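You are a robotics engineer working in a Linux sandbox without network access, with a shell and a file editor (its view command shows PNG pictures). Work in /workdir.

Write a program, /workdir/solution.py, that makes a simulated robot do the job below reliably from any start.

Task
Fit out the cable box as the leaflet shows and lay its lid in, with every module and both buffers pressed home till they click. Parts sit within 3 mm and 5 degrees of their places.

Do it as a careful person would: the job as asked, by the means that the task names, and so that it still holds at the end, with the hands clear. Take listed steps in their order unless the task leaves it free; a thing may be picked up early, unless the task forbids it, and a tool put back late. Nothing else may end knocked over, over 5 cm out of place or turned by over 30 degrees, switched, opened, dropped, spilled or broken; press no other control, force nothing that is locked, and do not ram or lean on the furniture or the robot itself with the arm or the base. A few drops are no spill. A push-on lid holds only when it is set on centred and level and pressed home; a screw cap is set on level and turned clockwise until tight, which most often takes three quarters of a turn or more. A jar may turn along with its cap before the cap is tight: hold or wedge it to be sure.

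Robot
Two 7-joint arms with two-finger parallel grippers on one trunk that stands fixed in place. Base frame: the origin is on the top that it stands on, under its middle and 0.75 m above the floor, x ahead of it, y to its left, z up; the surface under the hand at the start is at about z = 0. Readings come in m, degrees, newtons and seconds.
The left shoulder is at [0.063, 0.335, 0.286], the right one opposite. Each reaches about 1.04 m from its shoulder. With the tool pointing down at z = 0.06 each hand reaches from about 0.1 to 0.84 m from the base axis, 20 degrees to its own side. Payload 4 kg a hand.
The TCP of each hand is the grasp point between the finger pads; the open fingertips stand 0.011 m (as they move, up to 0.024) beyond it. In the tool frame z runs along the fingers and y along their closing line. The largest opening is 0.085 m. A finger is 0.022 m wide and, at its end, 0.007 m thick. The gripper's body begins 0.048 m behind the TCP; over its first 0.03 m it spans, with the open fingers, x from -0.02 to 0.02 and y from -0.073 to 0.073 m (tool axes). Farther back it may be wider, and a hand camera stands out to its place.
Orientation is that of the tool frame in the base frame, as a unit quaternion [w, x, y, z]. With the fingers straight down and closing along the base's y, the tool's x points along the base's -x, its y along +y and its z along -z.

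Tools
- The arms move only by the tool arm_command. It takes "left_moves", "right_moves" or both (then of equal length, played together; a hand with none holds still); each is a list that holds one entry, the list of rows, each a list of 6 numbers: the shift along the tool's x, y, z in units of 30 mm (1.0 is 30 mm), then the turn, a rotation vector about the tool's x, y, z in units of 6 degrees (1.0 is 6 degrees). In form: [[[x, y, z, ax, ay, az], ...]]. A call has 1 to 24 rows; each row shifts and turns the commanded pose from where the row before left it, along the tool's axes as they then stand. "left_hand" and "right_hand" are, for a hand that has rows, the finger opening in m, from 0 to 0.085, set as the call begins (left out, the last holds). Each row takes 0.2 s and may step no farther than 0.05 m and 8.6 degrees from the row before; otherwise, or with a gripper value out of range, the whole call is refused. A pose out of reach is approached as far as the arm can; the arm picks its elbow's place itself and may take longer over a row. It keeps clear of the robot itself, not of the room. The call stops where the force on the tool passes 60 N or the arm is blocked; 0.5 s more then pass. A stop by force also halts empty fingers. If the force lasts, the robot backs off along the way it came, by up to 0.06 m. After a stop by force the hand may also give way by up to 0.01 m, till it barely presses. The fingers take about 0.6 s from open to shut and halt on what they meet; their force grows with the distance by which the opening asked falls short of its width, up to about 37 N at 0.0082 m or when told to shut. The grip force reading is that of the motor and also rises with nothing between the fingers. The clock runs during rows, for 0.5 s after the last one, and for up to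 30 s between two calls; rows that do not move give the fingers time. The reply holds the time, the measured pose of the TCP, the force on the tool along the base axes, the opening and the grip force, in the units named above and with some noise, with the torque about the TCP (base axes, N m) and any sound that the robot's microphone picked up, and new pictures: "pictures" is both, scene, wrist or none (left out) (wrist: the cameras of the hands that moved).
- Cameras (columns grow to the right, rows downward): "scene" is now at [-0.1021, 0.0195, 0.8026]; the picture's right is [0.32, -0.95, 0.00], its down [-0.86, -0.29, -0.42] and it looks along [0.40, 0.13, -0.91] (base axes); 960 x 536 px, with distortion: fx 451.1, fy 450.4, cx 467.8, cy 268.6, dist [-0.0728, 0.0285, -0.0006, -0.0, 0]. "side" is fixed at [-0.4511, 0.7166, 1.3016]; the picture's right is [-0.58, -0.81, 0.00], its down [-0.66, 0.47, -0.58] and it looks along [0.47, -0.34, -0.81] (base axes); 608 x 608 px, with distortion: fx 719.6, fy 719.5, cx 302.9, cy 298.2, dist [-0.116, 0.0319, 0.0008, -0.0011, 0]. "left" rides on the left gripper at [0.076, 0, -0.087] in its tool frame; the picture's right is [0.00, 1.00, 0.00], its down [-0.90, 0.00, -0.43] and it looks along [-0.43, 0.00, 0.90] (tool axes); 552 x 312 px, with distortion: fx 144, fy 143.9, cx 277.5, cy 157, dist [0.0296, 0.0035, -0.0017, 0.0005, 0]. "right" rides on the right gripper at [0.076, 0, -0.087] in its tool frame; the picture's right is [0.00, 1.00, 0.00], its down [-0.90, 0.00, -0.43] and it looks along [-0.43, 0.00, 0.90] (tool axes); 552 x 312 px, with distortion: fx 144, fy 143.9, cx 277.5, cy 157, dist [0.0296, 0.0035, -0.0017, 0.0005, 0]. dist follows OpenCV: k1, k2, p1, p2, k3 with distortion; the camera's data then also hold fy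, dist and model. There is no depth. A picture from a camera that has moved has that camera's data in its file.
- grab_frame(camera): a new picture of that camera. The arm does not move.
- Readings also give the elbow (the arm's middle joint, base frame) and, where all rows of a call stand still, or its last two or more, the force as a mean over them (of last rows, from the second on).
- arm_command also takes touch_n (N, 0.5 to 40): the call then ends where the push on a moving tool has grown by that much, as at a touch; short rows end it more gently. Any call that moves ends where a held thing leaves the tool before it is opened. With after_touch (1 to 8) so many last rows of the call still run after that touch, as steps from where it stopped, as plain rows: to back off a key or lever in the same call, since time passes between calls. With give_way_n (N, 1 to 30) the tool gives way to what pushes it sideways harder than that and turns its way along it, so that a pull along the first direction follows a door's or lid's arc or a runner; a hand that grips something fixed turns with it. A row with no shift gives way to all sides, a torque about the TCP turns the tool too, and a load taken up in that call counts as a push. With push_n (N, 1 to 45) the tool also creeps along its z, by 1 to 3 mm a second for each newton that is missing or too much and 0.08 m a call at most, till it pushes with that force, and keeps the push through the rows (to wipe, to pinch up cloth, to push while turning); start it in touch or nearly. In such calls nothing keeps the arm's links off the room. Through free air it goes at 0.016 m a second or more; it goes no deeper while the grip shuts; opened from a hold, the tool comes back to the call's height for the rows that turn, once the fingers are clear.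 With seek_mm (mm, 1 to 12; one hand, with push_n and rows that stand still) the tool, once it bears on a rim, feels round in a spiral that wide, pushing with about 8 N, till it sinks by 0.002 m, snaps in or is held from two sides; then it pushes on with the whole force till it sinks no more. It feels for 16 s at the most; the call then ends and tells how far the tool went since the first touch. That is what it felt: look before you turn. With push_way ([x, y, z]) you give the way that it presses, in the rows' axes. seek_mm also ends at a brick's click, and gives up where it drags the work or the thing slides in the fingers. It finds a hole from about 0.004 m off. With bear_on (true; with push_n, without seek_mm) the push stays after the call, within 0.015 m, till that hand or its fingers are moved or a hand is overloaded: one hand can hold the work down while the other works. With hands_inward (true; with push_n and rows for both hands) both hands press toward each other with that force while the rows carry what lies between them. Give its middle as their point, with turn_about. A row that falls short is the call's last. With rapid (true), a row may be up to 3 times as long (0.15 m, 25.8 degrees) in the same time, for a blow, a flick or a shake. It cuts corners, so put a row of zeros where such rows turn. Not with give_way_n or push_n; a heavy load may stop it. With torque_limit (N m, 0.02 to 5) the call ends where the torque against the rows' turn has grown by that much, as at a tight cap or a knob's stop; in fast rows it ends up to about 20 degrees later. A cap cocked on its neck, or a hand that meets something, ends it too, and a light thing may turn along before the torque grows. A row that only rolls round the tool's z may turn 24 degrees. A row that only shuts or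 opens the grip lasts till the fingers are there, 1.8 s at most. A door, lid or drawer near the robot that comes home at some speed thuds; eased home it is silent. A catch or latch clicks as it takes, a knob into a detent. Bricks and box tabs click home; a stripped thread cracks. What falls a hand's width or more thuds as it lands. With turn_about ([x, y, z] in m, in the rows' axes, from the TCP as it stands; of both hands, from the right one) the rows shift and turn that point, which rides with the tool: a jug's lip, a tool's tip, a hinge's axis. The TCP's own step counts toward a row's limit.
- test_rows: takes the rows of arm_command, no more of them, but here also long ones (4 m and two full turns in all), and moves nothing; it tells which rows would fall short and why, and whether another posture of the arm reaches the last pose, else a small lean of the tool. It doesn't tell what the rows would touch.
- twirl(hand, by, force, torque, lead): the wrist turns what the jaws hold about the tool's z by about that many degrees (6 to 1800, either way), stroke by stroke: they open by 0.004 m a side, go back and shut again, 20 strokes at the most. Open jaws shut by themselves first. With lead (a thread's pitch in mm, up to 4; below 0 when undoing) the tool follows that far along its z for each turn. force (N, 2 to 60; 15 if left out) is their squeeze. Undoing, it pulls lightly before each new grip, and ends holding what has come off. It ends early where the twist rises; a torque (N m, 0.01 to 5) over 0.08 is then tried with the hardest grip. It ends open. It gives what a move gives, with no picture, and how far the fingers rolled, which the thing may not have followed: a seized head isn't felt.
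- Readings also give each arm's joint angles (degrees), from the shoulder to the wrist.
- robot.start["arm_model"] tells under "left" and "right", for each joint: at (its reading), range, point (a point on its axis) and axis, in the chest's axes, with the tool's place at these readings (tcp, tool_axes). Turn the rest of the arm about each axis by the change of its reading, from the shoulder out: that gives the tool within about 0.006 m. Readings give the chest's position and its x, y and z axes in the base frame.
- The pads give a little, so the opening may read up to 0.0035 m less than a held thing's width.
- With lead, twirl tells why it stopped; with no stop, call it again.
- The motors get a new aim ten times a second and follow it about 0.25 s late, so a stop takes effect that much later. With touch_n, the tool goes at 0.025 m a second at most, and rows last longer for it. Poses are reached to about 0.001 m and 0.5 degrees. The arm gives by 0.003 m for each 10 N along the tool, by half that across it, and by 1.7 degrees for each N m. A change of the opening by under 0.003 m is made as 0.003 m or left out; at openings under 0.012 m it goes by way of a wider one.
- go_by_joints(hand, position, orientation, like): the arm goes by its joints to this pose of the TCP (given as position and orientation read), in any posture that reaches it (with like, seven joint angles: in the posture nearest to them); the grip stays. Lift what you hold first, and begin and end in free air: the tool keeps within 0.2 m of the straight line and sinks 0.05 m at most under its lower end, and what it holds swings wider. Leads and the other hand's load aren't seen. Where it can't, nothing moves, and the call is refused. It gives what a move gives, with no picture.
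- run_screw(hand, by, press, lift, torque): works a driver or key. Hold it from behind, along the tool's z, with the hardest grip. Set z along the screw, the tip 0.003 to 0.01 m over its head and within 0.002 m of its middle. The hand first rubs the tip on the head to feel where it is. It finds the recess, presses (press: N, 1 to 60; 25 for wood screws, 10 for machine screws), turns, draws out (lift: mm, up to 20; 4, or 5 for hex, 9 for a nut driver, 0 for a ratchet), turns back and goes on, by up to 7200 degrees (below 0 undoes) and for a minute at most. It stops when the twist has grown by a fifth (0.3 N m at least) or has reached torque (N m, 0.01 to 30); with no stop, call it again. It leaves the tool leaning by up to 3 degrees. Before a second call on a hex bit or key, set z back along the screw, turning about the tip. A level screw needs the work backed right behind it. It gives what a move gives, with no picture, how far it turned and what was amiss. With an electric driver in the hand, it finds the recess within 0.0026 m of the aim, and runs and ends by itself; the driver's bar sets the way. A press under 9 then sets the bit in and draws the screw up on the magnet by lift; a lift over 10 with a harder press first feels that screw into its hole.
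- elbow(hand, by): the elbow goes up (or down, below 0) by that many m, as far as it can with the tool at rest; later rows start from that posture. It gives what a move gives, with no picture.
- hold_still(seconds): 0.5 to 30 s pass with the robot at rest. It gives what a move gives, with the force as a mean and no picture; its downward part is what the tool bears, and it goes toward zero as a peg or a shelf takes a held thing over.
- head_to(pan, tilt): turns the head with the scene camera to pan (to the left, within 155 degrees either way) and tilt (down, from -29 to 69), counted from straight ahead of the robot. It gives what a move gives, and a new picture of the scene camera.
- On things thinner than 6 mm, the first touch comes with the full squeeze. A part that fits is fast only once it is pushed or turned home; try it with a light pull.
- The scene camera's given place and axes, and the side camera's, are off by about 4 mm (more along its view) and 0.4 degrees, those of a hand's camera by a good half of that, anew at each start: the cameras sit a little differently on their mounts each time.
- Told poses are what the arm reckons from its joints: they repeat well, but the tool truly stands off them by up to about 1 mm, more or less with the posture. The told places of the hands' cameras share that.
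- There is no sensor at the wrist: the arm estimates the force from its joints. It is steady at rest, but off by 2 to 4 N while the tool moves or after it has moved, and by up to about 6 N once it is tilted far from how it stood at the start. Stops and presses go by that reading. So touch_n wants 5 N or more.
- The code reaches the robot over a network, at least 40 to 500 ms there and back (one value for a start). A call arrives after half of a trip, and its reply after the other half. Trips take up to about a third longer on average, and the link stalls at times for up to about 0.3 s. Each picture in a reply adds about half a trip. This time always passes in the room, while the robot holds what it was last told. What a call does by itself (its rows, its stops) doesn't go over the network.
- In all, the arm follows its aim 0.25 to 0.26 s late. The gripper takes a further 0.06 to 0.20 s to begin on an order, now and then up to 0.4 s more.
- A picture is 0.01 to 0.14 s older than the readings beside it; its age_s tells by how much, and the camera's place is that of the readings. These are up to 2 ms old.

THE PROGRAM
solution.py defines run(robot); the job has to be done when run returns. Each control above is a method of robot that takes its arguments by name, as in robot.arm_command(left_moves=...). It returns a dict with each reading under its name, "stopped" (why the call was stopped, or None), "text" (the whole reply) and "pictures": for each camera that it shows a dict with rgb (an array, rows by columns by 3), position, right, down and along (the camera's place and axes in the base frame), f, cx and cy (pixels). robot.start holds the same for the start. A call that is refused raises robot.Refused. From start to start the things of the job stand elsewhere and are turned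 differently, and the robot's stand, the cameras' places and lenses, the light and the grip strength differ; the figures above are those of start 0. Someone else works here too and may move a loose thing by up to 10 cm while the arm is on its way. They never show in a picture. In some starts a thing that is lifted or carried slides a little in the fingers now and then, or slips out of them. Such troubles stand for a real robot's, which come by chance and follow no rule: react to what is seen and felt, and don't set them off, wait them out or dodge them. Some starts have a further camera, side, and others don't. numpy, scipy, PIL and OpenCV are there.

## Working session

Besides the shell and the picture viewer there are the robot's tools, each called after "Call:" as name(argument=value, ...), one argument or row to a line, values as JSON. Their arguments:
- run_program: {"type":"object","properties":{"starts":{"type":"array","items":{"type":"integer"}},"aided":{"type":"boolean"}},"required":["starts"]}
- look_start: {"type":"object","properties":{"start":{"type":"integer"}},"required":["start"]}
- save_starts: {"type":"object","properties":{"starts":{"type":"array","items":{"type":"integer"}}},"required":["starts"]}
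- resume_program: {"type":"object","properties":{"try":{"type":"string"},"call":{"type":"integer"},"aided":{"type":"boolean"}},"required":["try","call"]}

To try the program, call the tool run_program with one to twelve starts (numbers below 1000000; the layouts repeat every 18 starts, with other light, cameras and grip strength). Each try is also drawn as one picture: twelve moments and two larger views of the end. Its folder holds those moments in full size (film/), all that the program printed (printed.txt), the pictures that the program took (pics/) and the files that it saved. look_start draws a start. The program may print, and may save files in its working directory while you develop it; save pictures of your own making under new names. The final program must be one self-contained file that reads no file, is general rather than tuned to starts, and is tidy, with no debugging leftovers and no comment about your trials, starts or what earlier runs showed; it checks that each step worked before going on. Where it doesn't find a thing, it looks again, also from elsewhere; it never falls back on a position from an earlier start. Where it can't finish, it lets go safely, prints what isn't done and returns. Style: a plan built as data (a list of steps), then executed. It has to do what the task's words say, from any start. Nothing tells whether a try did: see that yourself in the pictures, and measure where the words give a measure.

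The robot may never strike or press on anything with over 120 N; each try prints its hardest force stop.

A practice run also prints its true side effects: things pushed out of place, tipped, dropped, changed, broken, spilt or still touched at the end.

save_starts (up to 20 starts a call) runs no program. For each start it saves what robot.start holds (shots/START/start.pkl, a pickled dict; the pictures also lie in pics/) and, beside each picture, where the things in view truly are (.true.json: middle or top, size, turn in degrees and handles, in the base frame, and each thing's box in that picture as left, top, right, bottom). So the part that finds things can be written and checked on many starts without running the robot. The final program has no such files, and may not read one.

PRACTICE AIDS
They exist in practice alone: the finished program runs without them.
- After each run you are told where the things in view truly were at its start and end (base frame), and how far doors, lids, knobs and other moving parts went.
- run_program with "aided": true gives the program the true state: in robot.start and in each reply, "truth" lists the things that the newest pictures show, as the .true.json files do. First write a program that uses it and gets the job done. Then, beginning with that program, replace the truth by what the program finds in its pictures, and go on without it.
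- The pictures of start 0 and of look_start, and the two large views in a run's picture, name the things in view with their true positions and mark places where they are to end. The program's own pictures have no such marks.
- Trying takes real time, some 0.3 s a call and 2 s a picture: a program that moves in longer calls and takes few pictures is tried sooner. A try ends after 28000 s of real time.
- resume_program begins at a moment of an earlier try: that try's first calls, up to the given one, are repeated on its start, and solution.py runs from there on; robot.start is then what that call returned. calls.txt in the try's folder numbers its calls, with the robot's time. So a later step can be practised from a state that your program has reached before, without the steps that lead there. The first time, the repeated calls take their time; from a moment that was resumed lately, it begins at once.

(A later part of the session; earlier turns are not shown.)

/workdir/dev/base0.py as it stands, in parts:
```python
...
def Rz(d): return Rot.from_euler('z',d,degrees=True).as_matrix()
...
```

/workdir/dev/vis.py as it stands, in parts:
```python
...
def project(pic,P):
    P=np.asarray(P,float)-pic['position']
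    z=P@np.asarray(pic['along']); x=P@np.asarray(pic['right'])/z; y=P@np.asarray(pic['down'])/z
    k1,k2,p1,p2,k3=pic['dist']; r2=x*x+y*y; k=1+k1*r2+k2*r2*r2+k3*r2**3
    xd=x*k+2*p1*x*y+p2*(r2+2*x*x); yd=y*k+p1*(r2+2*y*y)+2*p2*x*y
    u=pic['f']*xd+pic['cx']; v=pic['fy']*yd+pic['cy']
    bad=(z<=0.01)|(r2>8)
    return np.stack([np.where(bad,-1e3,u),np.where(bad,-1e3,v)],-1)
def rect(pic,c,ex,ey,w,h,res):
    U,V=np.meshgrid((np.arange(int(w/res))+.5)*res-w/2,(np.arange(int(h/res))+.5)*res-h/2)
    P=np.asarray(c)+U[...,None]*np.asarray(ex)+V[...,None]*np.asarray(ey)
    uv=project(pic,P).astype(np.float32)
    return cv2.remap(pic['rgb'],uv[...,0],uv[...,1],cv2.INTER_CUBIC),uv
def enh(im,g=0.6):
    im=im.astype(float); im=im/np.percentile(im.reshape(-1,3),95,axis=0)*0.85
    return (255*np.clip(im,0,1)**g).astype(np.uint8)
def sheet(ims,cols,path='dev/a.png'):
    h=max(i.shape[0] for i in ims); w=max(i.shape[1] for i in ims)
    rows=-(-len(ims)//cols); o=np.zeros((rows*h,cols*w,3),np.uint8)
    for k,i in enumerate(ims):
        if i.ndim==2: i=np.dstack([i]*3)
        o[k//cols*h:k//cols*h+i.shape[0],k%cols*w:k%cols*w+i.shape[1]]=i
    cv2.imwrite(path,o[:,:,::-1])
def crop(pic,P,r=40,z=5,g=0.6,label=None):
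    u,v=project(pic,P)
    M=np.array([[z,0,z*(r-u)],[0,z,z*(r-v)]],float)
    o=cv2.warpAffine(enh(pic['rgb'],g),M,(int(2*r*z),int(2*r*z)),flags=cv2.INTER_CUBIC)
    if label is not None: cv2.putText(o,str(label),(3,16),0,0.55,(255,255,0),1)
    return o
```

View /workdir/dev/a.png

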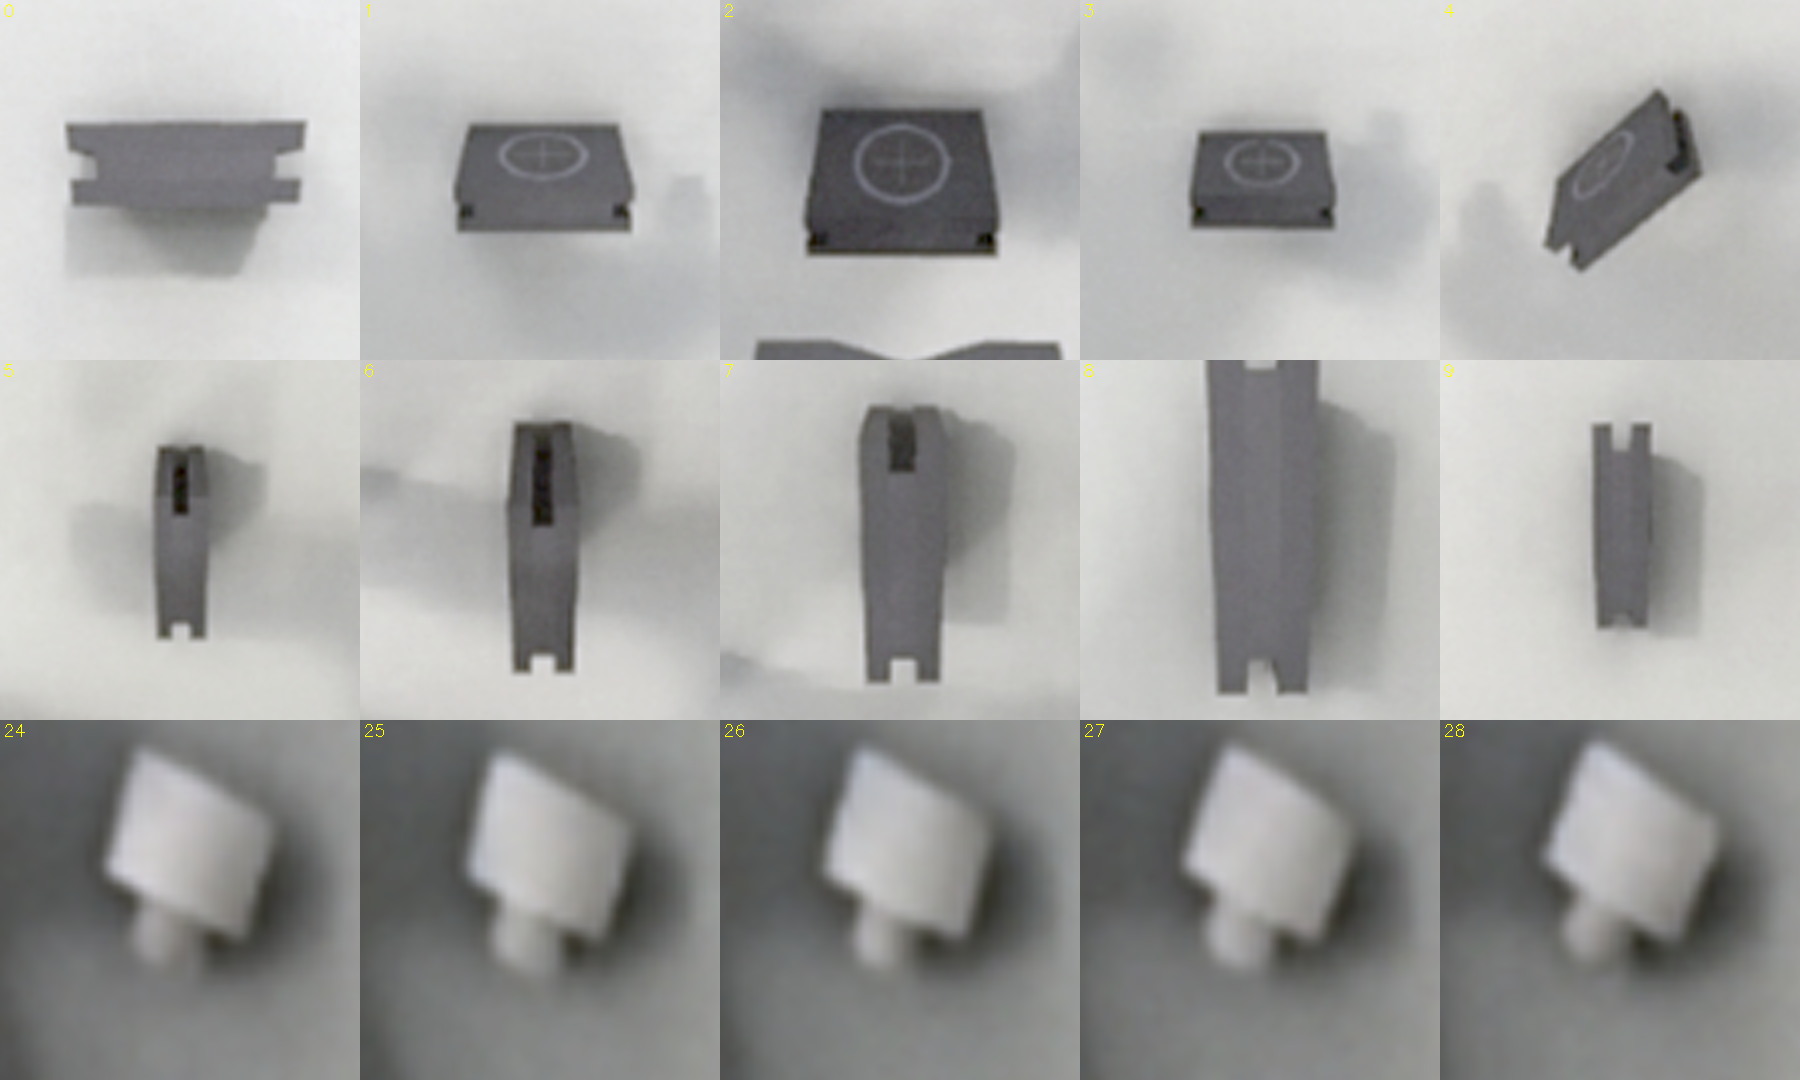

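```bash
cd /workdir; sed -n 26,38p runs/004_start0/log.txt | cut -c1-200
python3 - <<'EOF'
import sys; sys.path.insert(0,'dev')
from vis import *
S=pickle.load(open('runs/004_start0/shots.pkl','rb'))
def top(i): 
    o=cv2.resize(enh(S[i][2]['rgb'],0.7)[:230,76:476],None,fx=2.2,fy=2.2,interpolation=cv2.INTER_CUBIC); cv2.putText(o,str(i),(3,16),0,0.55,(255,255,0),1); return o
sheet([top(i) for i in (10,14,17,19,21,31,35,40)],2)
EOF
```

```text
move left [0.33  0.43  0.045] err [-0.6 -0.5 -0.6] [ 0.   -0.16 -0.  ] None [-7.4, 28.8, 17.1, 136.0, -26.9, 18.1, -41.7] [0.6, 0.5, -1.2] 0.0851 38.6 []
move left [0.33  0.5   0.045] err [-0.4 -0.1 -0.7] [0.11 0.11 0.11] None [-1.4, 35.5, 42.6, 131.2, -49.9, 30.8, -96.4] [1.1, -1.1, 1.0] 0.0851 42.1 []
move left [0.33  0.52  0.045] err [-0.1  0.2 -0.4] [0.08 0.24 0.  ] None [7.9, 46.2, 64.1, 129.3, -62.6, 46.8, -170.3] [0.8, 0.3, 0.6] 0.0851 45.7 []
move left [0.28 0.4  0.1 ] err [ 0.1 -0.7  0. ] [-0.11  0.23  0.  ] None [28.5, 19.3, 58.8, 143.1, -33.8, 31.0, -121.4] [1.0, -0.8, 0.6] 0.0851 49.2 []
move left [0.233 0.325 0.06 ] err [39.7 63.6 34.3] [-0.11  0.23  0.  ] None [21.6, 16.7, 46.3, 145.0, -28.7, 26.0, -130.3] [1.0, -1.0, 1.4] 0.0851 50.5 []
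move left [0.2276 0.3023 0.035 ] err [44.2 84.1 58.1] [-0.17  0.28 26.54] None [12.2, 15.0, 33.7, 145.1, -21.5, 23.7, -139.2] [1.1, -0.7, 1.7] 0.0851 51.8 []
move left [0.2008 0.3159 0.03  ] err [70.  69.  61.7] [-0.2   0.17 25.85] None [1.9, 14.3, 20.5, 145.0, -13.8, 22.1, -148.0] [0.8, 0.4, 0.7] 0.0851 53.2 []
move left [0.2112 0.3353 0.035 ] err [58.4 48.3 54.7] [ -0.25   0.07 -20.57] None [-10.6, 14.3, 5.2, 145.0, -4.2, 20.8, -159.8] [0.4, -0.7, -0.1] 0.0851 54.6 []
move left [0.1966 0.3517 0.035 ] err [69.9 30.6 52.6] [  0.09  -0.37 -59.68] None [-21.3, 15.2, -8.1, 145.1, 6.1, 20.3, -175.5] [-0.3, 1.0, 1.3] 0.0851 55.9 []
move left [0.2148 0.3874 0.035 ] err [51.6 -4.1 51.5] [  0.23  -0.84 -57.61] None [-21.1, 15.6, -7.4, 144.7, 5.4, 20.7, -176.5] [0.6, 0.3, 1.1] 0.0851 56.8 []
move left [0.3  0.45 0.15] err [-0.4 -0.6  0.1] [-0.11  0.34 -0.23] None [-29.4, 9.0, -2.6, 131.3, 0.3, 39.4, -153.2] [0.3, -1.2, -0.9] 0.0851 58.3 []
move left [0.3  0.6  0.25] err [ 0.  -0.6  0.2] [-0.11  0.34 -0.34] None [-43.0, 10.6, 6.9, 105.8, -1.8, 63.5, -129.2] [0.9, 0.1, 0.0] 0.0851 60.6 []
move right [0.256 0.121 0.2  ] err [-0.5 -0.5 -0.6] [0.   0.   0.11] None [65.2, 30.0, -1.9, 86.7, 1.1, 63.3, 112.7] [1.4, 0.5, -0.9] 0.0851 62.6 []
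```

View /workdir/dev/a.png

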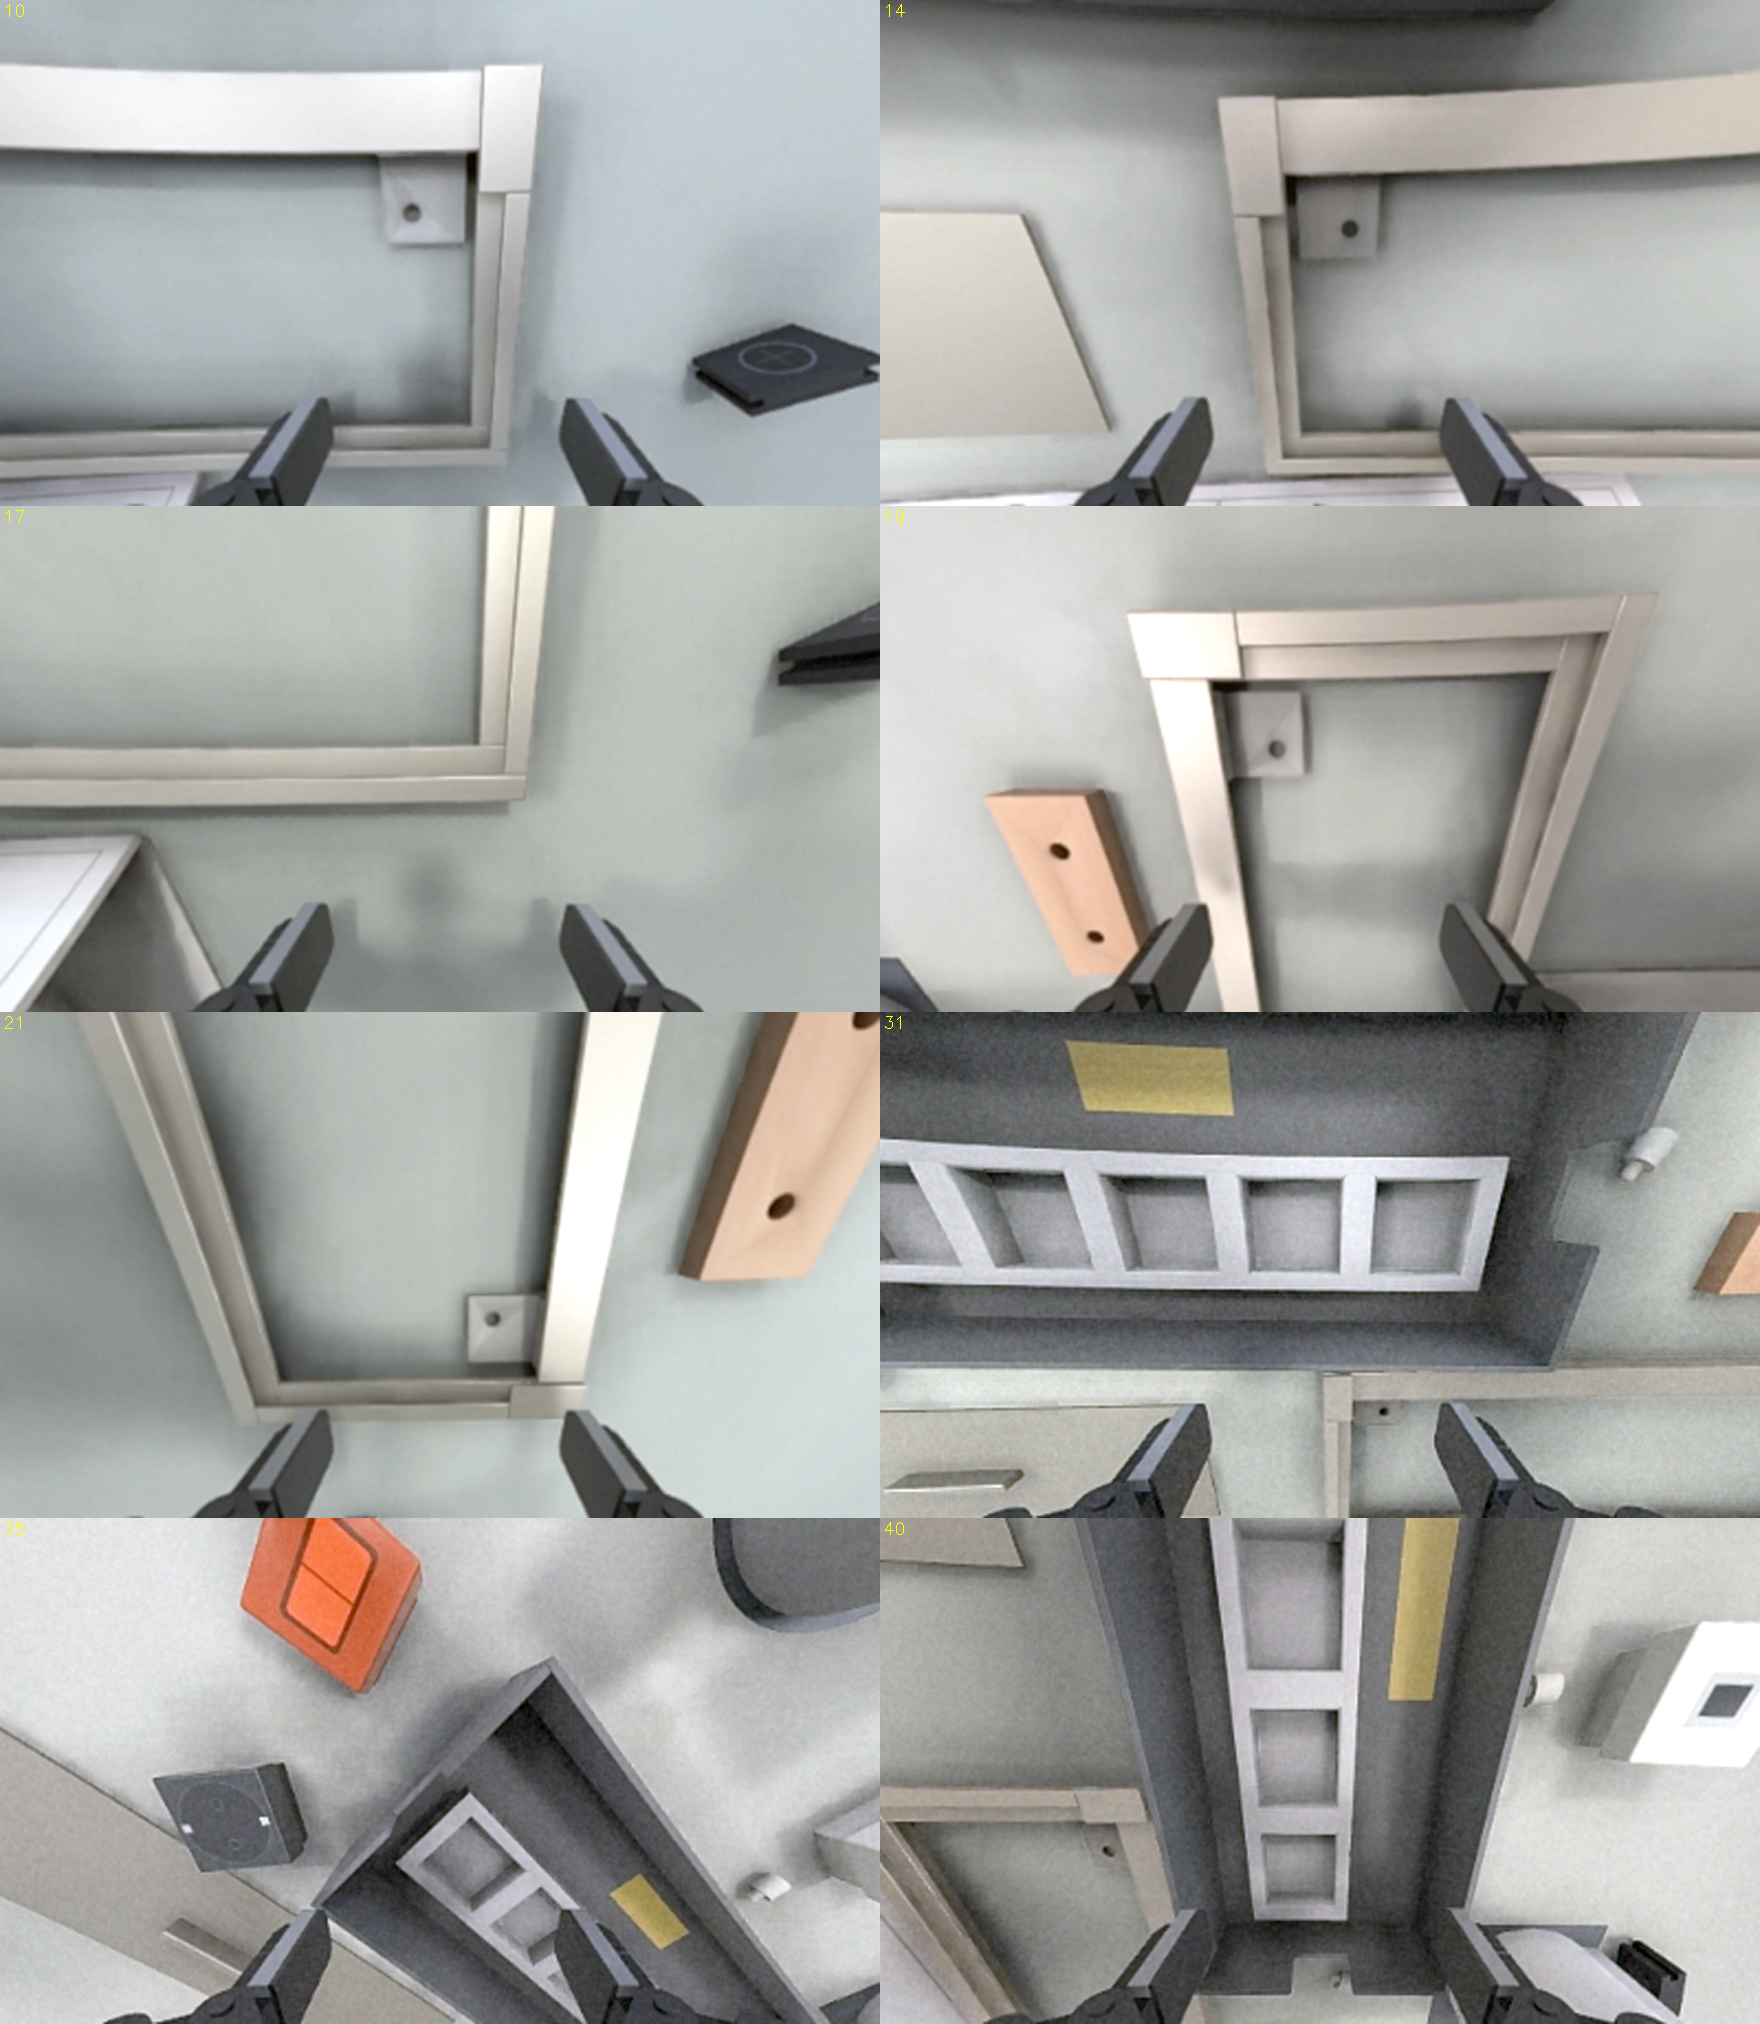

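```bash
cd /workdir
cat >> dev/vis.py <<'EOF'
def gridview(pic,c,yaw,z,x0,x1,y0,y1,res=0.0002,g=0.7,step=10):
    a=np.radians(yaw); ex=np.array([np.cos(a),np.sin(a),0]); ey=np.array([-np.sin(a),np.cos(a),0])
    cc=np.array([c[0],c[1],z])+ex*(x0+x1)/2000+ey*(y0+y1)/2000
    p=dict(pic); p['rgb']=enh(pic['rgb'],g)
    im,_=rect(p,cc,ex,-ey,(x1-x0)/1000,(y1-y0)/1000,res)
    for x in range(-(-x0//step)*step,x1,step):
        u=int((x-x0)/1000/res); cv2.putText(im,str(x),(u-10,10),0,0.35,(255,0,0),1)
        for y in range(-(-y0//step)*step,y1,step):
            v=int((y1-y)/1000/res); cv2.circle(im,(u,v),1,(255,0,0),-1)
            if x==-(-x0//step)*step: cv2.putText(im,str(y),(0,v+4),0,0.35,(255,0,0),1)
    return im
EOF
python3 - <<'EOF'
import sys; sys.path.insert(0,'dev')
from vis import *
S=pickle.load(open('runs/004_start0/shots.pkl','rb'))
F=(0.349,0.359);Bx=(0.196,0.121)
sheet([gridview(S[10][2],F,-89,0.022,-180,-100,-80,80),gridview(S[19][2],F,-89,0.022,-180,-100,-80,80),gridview(S[21][2],F,-89,0.006,-180,-100,-80,80),gridview(S[10][2],F,-89,0.006,-180,-100,-80,80),
gridview(S[30][2],Bx,-90,0.058,-170,-90,-80,80,g=0.5),gridview(S[31][2],Bx,-90,0.058,-170,-90,-80,80,g=0.5),gridview(S[30][2],Bx,-90,0.024,-150,-70,-80,80),gridview(S[31][2],Bx,-90,0.024,-150,-70,-80,80)],4)
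EOF
```

```text
(no output)
```

View /workdir/dev/a.png

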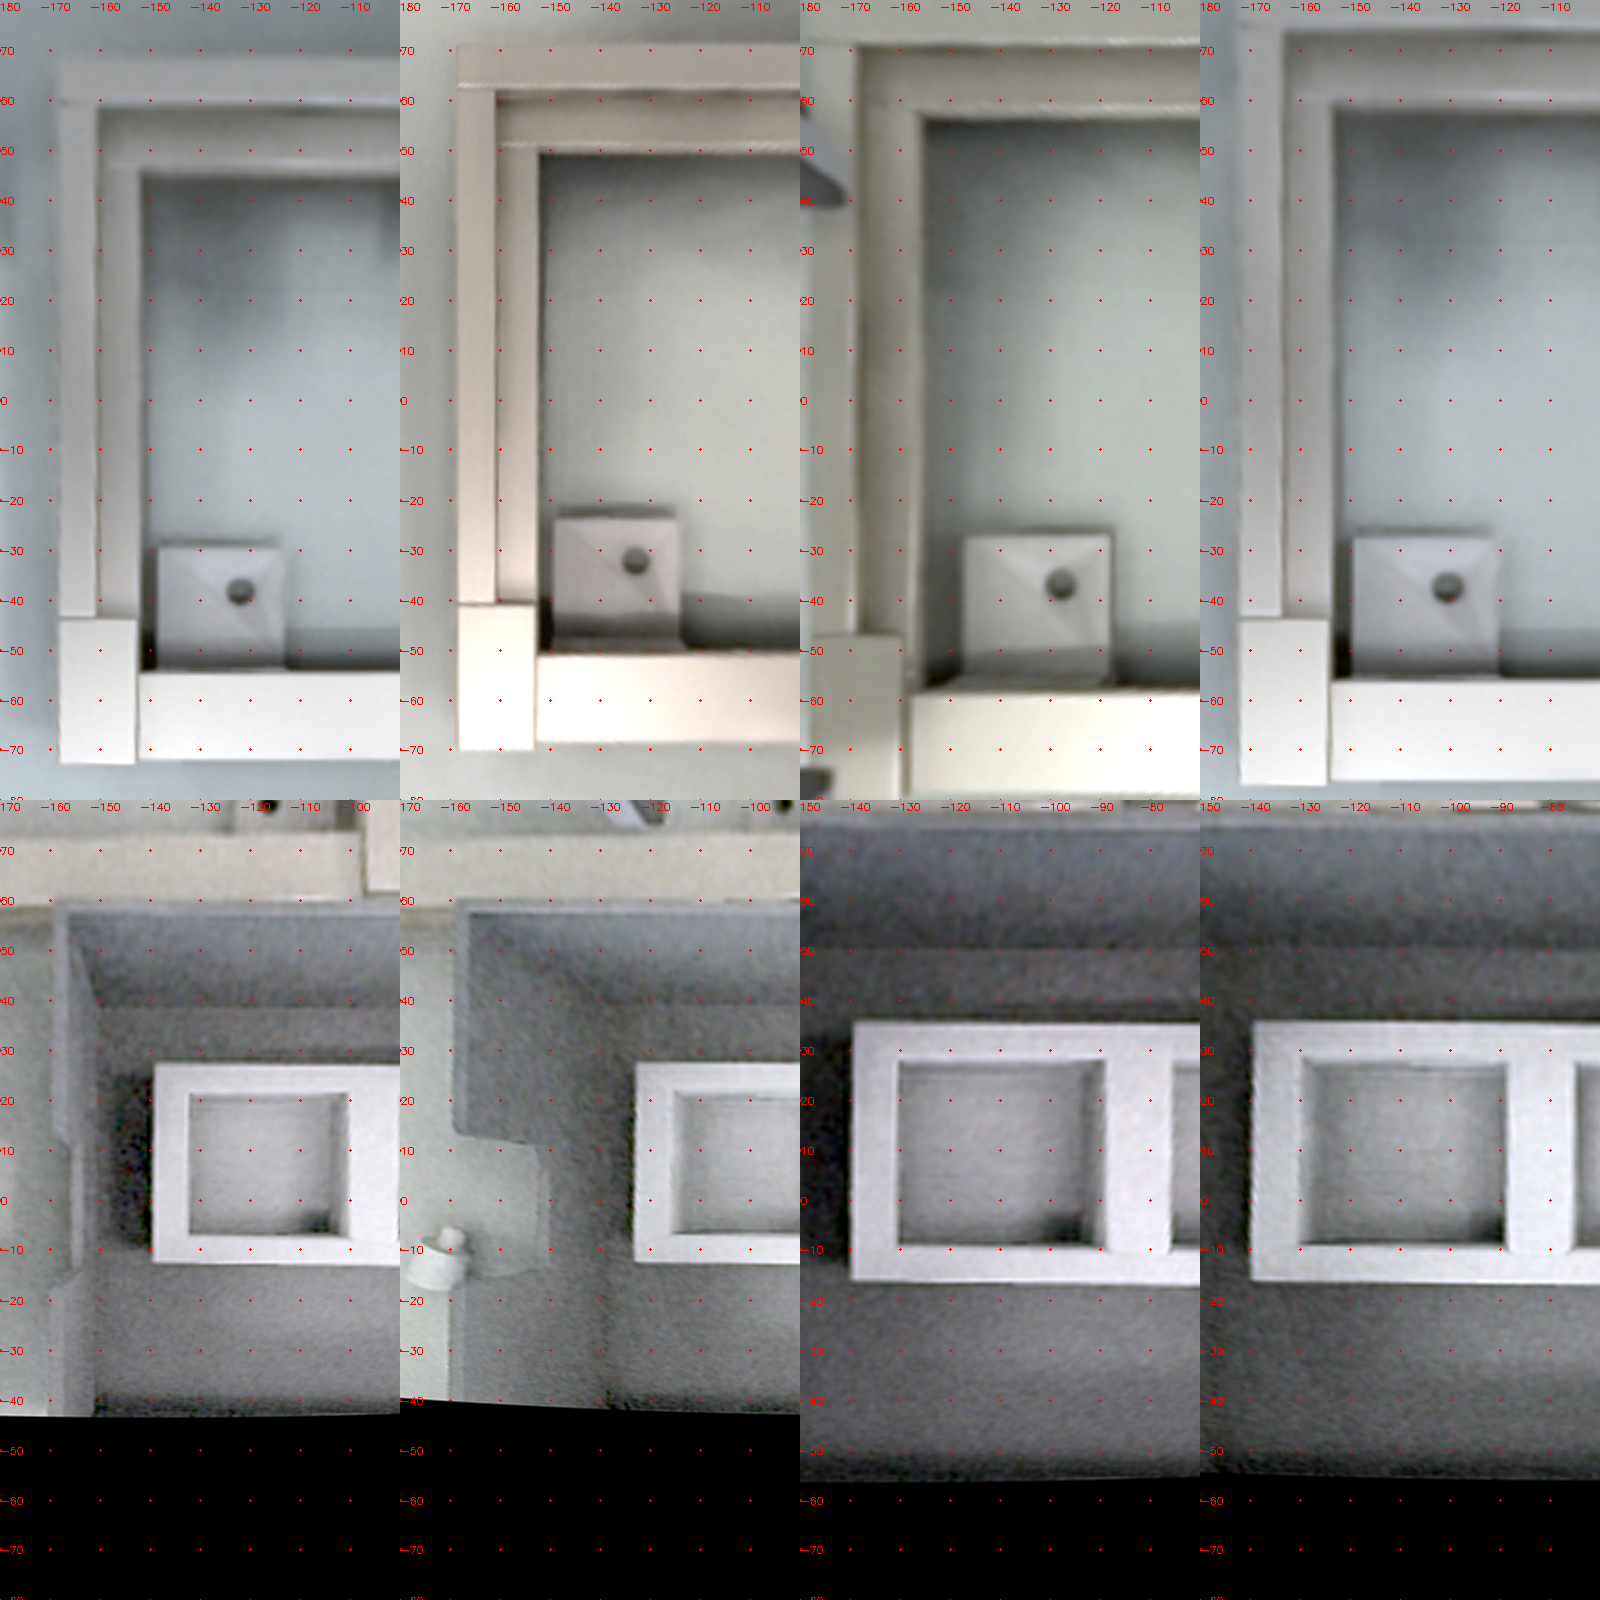

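```bash
cd /workdir; python3 - <<'EOF'
import sys; sys.path.insert(0,'dev')
from vis import *
S=pickle.load(open('runs/004_start0/shots.pkl','rb'))
L=[gridview(S[i][2],c,y,0.033,-35,35,-35,35,g=g) for i,c,y,g in [(42,(0.166,-0.104),101,0.8),(46,(0.267,-0.087),-129,0.45),(50,(0.144,-0.212),-127,0.7),(59,(0.048,0.156),176,1.5)]]
L+=[gridview(S[58][2],(0.366,-0.049),-89,0.018,-35,35,-35,35)]
L+=[crop(S[i][2],P,35,5,0.6,i) for i,P in [(40,(0.048,0.156,0.02)),(41,(0.267,-0.087,0.02)),(43,(0.267,-0.087,0.02)),(43,(0.144,-0.212,0.02)),(56,(0.366,-0.049,0.01))]]
d=pickle.load(open('shots/2/start.pkl','rb'))['pictures']['scene']
L+=[crop(d,P,35,5,0.6) for P in [(0.35,-0.47,0.016),(0.50,-0.52,0.016),(0.58,-0.44,0.016),(0.42,-0.07,0.01),(0.44,-0.33,0.04)]]
sheet(L,5)
EOF
```

```text
(no output)
```

View /workdir/dev/a.png

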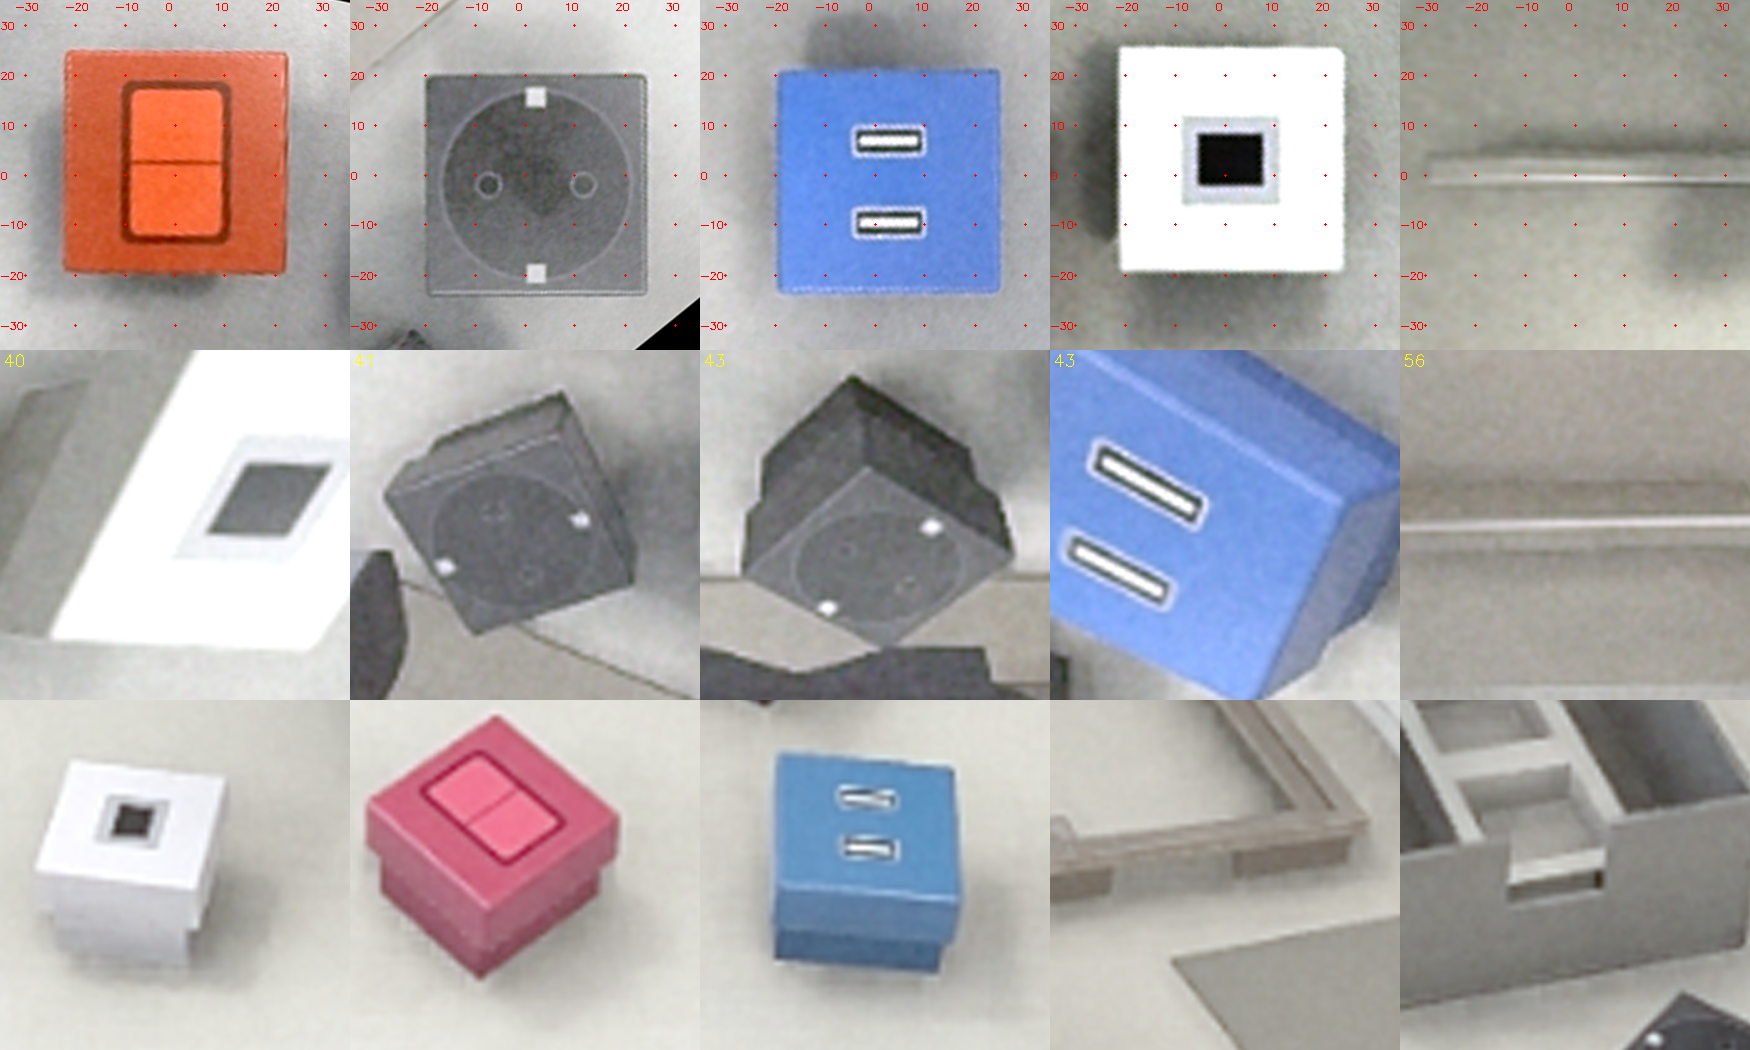

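```bash
cd /workdir; cat > dev/ba.py <<'EOF'
import sys; sys.path.insert(0,'dev')
from vis import *; from base0 import *
from scipy.optimize import least_squares
def rectl(x0,x1,y0,y1,z): 
    c=[(x0,y0,z),(x1,y0,z),(x1,y1,z),(x0,y1,z)]; return [(c[i],c[(i+1)%4]) for i in range(4)]
def boxe(x0,x1,y0,y1,z0,z1): return rectl(x0,x1,y0,y1,z0)+rectl(x0,x1,y0,y1,z1)+[((x,y,z0),(x,y,z1)) for x in(x0,x1) for y in (y0,y1)]
def circ(x,y,z,r,n=12): 
    a=np.arange(n+1)*2*np.pi/n; r=r/np.cos(np.pi/n); P=np.c_[x+r*np.cos(a),y+r*np.sin(a),a*0+z]; return [(P[i],P[i+1]) for i in range(n)]
def m_box(d):
    E=boxe(-d['bx'],d['bx'],-d['by'],d['by'],0,d['bh']); del E[7],E[5]
    S=[(-160,160,-62.5,62.5,0,3),(-160,160,-62.5,-59.5,0,58),(-160,160,59.5,62.5,0,58)]
    for s in(-1,1):
        for t in (-1,1):
            E+=[((s*d['bx'],t*d['ny'],d['bh']),(s*d['bx'],t*d['by'],d['bh'])),((s*(d['bx']-1.5),t*d['ny'],d['nz']),(s*(d['bx']-1.5),t*d['ny'],d['bh']))]
            S+=[(*sorted((s*157,s*160)),*sorted((t*16,t*62.5)),0,58)]
        E+=[((s*d['bx'],-d['ny'],d['nz']),(s*d['bx'],d['ny'],d['nz']))]; S+=[(*sorted((s*157,s*160)),-16,16,0,d['nz'])]
    E+=rectl(-d['cx'],d['cx'],d['cy0']-d['cy'],d['cy0']+d['cy'],d['cz'])
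    for i in range(-2,3): E+=rectl(i*d['pitch']-d['hx'],i*d['pitch']+d['hx'],d['hy0']-d['hy'],d['hy0']+d['hy'],d['cz'])
    E+=rectl(-d['lx'],d['lx'],d['ly0'],d['ly1'],d['lz'])
    S+=[(-138,138,-14,38,0,d['cz']-0.1)]
    return E,S
def m_frame(d):
    X,Y,H=d['fx'],d['fy'],d['fh']
    E=[((-X,Y,H),(X,Y,H)),((-d['fix'],d['fiy'],H),(d['fix'],d['fiy'],H)),((-152,d['fly'],d['flz']),(152,d['fly'],d['flz'])),((-152,d['fr0'],d['frz']),(152,d['fr0'],d['frz'])),((-152,d['fr1'],d['frz']),(152,d['fr1'],d['frz']))]
    S=[(-152,152,-70,-53,12,d['frz']-.1),(-152,152,53,70,12,18)]
    for s in(-1,1):
        E+=[((s*X,-Y,H),(s*X,Y,H)),((s*X,-Y,H),(s*d['fbx'],-Y,H)),((s*X,d['fby'],H),(s*d['fbx'],d['fby'],H)),((s*d['fbx'],-Y,H),(s*d['fbx'],d['fby'],H)),((s*d['fix'],d['fby'],H),(s*d['fix'],d['fiy'],H)),((s*d['flx'],d['fby'],d['flz']),(s*d['flx'],d['fly'],d['flz']))]
        E+=rectl(s*d['tx0'],s*d['tx1'],-50,d['ty'],d['tz'])[1:]+circ(s*d['ox'],d['oy'],d['tz'],d['or'])
        S+=[(*sorted((s*153,s*168)),-70,70,12,18)]
    return E,S
def m_lid(d): return rectl(-d['dx'],d['dx'],-d['dy'],d['dy'],d['dz']),[]
def m_mod(d):
    h=d['mh']; return boxe(-h,h,-h,h,d['mz0'],d['mz1'])+rectl(-d['mx'],d['mx'],-d['my'],d['my'],0)+boxe(-d['mx'],d['mx'],-d['my'],d['my'],0,d['mz0'])[8:],[(-h,h,-h,h,d['mz0'],d['mz1']),(-d['mx'],d['mx'],-d['my'],d['my'],0,d['mz0'])]
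def m_grom(d):
    a,b,c,w,h=d['gx'],d['gy'],d['gs'],d['gw'],d['gh']
    P=[(-a,-b),(-c,-b),(-c,-w),(c,-w),(c,-b),(a,-b),(a,b),(c,b),(c,w),(-c,w),(-c,b),(-a,b)]
    E=[((*P[i],z),(*P[(i+1)%12],z)) for i in range(12) for z in (0,h) if z or i in(0,4,5,6,10,11)]+[((*P[i],0),(*P[i],h)) for i in (0,5,6,11)]
    return E,[(-a,-c,-b,b,0,h),(c,a,-b,b,0,h),(-c-1,c+1,-w,w,4,h)]
D=dict(bx=160,by=62.5,bh=58,ny=15,nz=32,cx=138,cy0=12,cy=26,cz=23,pitch=54,hx=20.3,hy=18.3,hy0=12,lx=30,ly0=-52,ly1=-30,lz=3,
 fx=168,fy=70.5,fh=22,fix=160,fiy=61.5,fly=52.5,flz=19,flx=152.5,fr0=-70.5,fr1=-52.5,frz=19,fbx=152.5,fby=-41.5,tx0=120,tx1=149,ty=-25,tz=6,ox=130,oy=-35,**{'or':3.1},
 dx=159,dy=50.5,dz=3,mh=22.5,mz0=17,mz1=33,mx=20,my=18,gx=6,gy=19,gs=2,gw=14.5,gh=30)
def corrected(pic,c):
    R=np.c_[pic['right'],pic['down'],pic['along']]; R2=R@Rot.from_rotvec(c[3:6],degrees=True).as_matrix()
    p=dict(pic); p['position']=pic['position']+R@c[:3]/1000; p['right'],p['down'],p['along']=R2.T
    if len(c)>6: p['f']=pic['f']*(1+c[6]/100); p['fy']=pic['fy']*(1+c[6]/100)
    return p
def hidden(P,C,S):
    hid=np.zeros(len(P),bool); Dv=C-P; Dv=Dv/np.linalg.norm(Dv,axis=1)[:,None]; Dv[np.abs(Dv)<1e-9]=1e-9
    for s in S:
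        lo=np.array(s[0::2])+.15; hi=np.array(s[1::2])-.15
        a=(lo-P)/Dv; b=(hi-P)/Dv; t0=np.minimum(a,b).max(1); t1=np.maximum(a,b).min(1)
        hid|=(t1>t0)&(t1>0)
    return hid
def measure(img,uv,n,r):
    t=np.c_[-n[:,1],n[:,0]]; k=np.arange(-r-1,r+1.01,0.5)
    Q=uv[:,None,None]+n[:,None,None]*k[None,:,None,None]+t[:,None,None]*np.array([-1.5,-.5,.5,1.5])[None,None,:,None]
    Q=Q.astype(np.float32).reshape(len(uv),-1,2)
    V=cv2.remap(img,Q[...,0],Q[...,1],cv2.INTER_LINEAR).reshape(len(uv),len(k),4,3).mean(2)
    G=np.linalg.norm(V[:,3:]-V[:,:-3],axis=2); kk=(k[3:]+k[:-3])/2
    pk=(G[:,1:-1]>=G[:,2:])&(G[:,1:-1]>G[:,:-2])
    sc=np.where(pk,G[:,1:-1]*np.exp(-.5*(kk[1:-1]/r)**2),0); j=sc.argmax(1)+1; i=np.arange(len(uv))
    a,b,c=G[i,j-1],G[i,j],G[i,j+1]
    return kk[j]+0.5*0.5*(a-c)/np.minimum(a-2*b+c,-1e-6),np.where(sc.max(1)>0,b,0)
def run(S,OB,free,D=D,stages=(5,3,2,1.5,1.5),zmax=0.25,foc=True,z0=0):
    names=list(free); masks={}
    for h in('left','right'):
        m=np.ones((312,552),np.uint8); m[172:]=0; masks[h]=m
    x=np.r_[np.zeros(14),np.ravel([o[1] for o in OB]),[D[k] for k in names],z0].astype(float); x00=x.copy()
    def un(x):
        d=dict(D); d.update(zip(names,x[14+3*len(OB):-1])); return {'left':x[:7],'right':x[7:14]},x[14:14+3*len(OB)].reshape(-1,3),d
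    def world(P,o,x): return (P@Rz(o[2]).T+[o[0],o[1],x[-1]])/1000
    for si,r in enumerate(stages):
        cal,po,d=un(x); obs=[]
        for vi,(tag,h,pic,_) in enumerate(S):
            if h not in cal or pic['position'][2]>zmax: continue
            p=corrected(pic,cal[h]); img=pic['rgb'].astype(np.float32)
            for oi,(mf,_) in enumerate(OB):
                E,So=mf(d); E=np.array(E,float); L=np.linalg.norm(E[:,1]-E[:,0],axis=1); N=np.maximum(1,(L/5).astype(int))
                ei=np.repeat(np.arange(len(E)),N); t=np.concatenate([(np.arange(n)+.5)/n for n in N])[:,None]
                P=E[ei,0]*(1-t)+E[ei,1]*t; T=(E[ei,1]-E[ei,0])/L[ei,None]
                W=world(P,po[oi],x); uv=project(p,W); tt=project(p,world(P+T,po[oi],x))-uv; ln=np.linalg.norm(tt,axis=1)+1e-9
                C=(p['position']*1000-[po[oi][0],po[oi][1],x[-1]])@Rz(po[oi][2])
                ok=(uv[:,0]>8)&(uv[:,0]<544)&(uv[:,1]>8)&(uv[:,1]<172)&(ln>0.45)&~hidden(P,C,So)&(np.linalg.norm(P-C,axis=1)<230)
                for oj,(mg,_) in enumerate(OB):
                    if oj!=oi and ok.any():
                        f=lambda Q:(Q*1000-[po[oj][0],po[oj][1],x[-1]])@Rz(po[oj][2]); ok&=~hidden(f(W),f(p['position']),mg(d)[1])
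                if ok.sum()<5: continue
                n=np.c_[-tt[ok,1],tt[ok,0]]/ln[ok,None]; off,g=measure(img,uv[ok],n,r); gd=g>14
                if gd.sum()>3: obs.append((vi,oi,ei[ok][gd],t[ok][gd],(uv[ok]+n*off[:,None])[gd],n[gd]))
        def res(x):
            cal,po,d=un(x); Es={mf:np.array(mf(d)[0],float) for mf in {o[0] for o in OB}}; out=[]; ps={}
            for vi,oi,ei,t,q,n in obs:
                if vi not in ps: ps[vi]=corrected(S[vi][2],cal[S[vi][1]])
                E=Es[OB[oi][0]]; out.append(((project(ps[vi],world(E[ei,0]*(1-t)+E[ei,1]*t,po[oi],x))-q)*n).sum(1))
            w=np.r_[[.1]*3,[1]*3,1 if foc and si>1 else 1e4,[.1]*3,[1]*3,1 if foc and si>1 else 1e4,[.01]*(3*len(OB)),[0.05 if si>0 else 1e3]*len(names),0.1]
            return np.concatenate(out+[(x-x00)*w])
        o=least_squares(res,x,loss='soft_l1' if si<3 else 'cauchy',f_scale=0.4,max_nfev=8); x=o.x
        print('stage',r,len(o.fun),'mad',np.median(np.abs(o.fun)).round(3))
    cal,po,d=un(x)
    print({k:v.round(2).tolist() for k,v in cal.items()},'z',x[-1].round(2)); print(po.round(1).tolist()); print({k:round(float(d[k]),2) for k in names})
    return cal,po,d
if __name__=='__main__':
    S=pickle.load(open('runs/004_start0/shots.pkl','rb'))
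    OB=[(m_box,(196,121,-90)),(m_frame,(349,359,-89)),(m_lid,(366,-49,-89)),(m_grom,(369,630,25)),(m_mod,(166,-104,101)),(m_mod,(267,-87,-129)),(m_mod,(189,-295,66)),(m_mod,(144,-212,-127)),(m_mod,(48,156,176))]
    r=run(S,OB,list(D)); pickle.dump(r,open('dev/ba0.pkl','wb'))
EOF
time python3 dev/ba.py
```

```text
stage 5 10025 mad 0.587
stage 3 10148 mad 0.235
stage 2 9754 mad 0.204
stage 1.5 9253 mad 0.192
stage 1.5 9470 mad 0.192
{'left': [-0.97, 7.84, -14.24, -0.24, -0.09, -0.11, 0.55], 'right': [0.2, 9.28, -13.78, -0.28, 0.21, -0.01, 0.03]} z 17.49
[[195.8, 121.4, -90.4], [348.5, 358.3, -88.9], [366.6, -49.4, -88.7], [368.4, 629.3, 25.5], [166.5, -103.7, 100.5], [266.9, -86.9, -128.7], [189.6, -294.6, 66.4], [144.1, -212.0, -126.7], [48.4, 155.7, 176.1]]
{'bx': 159.9, 'by': 62.41, 'bh': 57.26, 'ny': 14.81, 'nz': 31.21, 'cx': 139.78, 'cy0': 12.09, 'cy': 26.01, 'cz': 22.55, 'pitch': 54.97, 'hx': 20.9, 'hy': 18.56, 'hy0': 11.77, 'lx': 30.09, 'ly0': -49.9, 'ly1': -29.84, 'lz': 3.55, 'fx': 167.48, 'fy': 70.3, 'fh': 20.8, 'fix': 160.17, 'fiy': 61.44, 'fly': 51.1, 'flz': 16.99, 'flx': 151.8, 'fr0': -70.56, 'fr1': -52.7, 'frz': 16.89, 'fbx': 152.13, 'fby': -41.66, 'tx0': 120.34, 'tx1': 149.04, 'ty': -25.32, 'tz': 4.48, 'ox': 129.83, 'oy': -35.11, 'or': 3.0, 'dx': 159.25, 'dy': 50.58, 'dz': 2.29, 'mh': 22.18, 'mz0': 15.97, 'mz1': 32.13, 'mx': 20.41, 'my': 18.4, 'gx': 5.81, 'gy': 18.9, 'gs': 1.69, 'gw': 14.61, 'gh': 28.98}
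real	0m30.540s
user	0m35.711s
sys	0m0.264s
```

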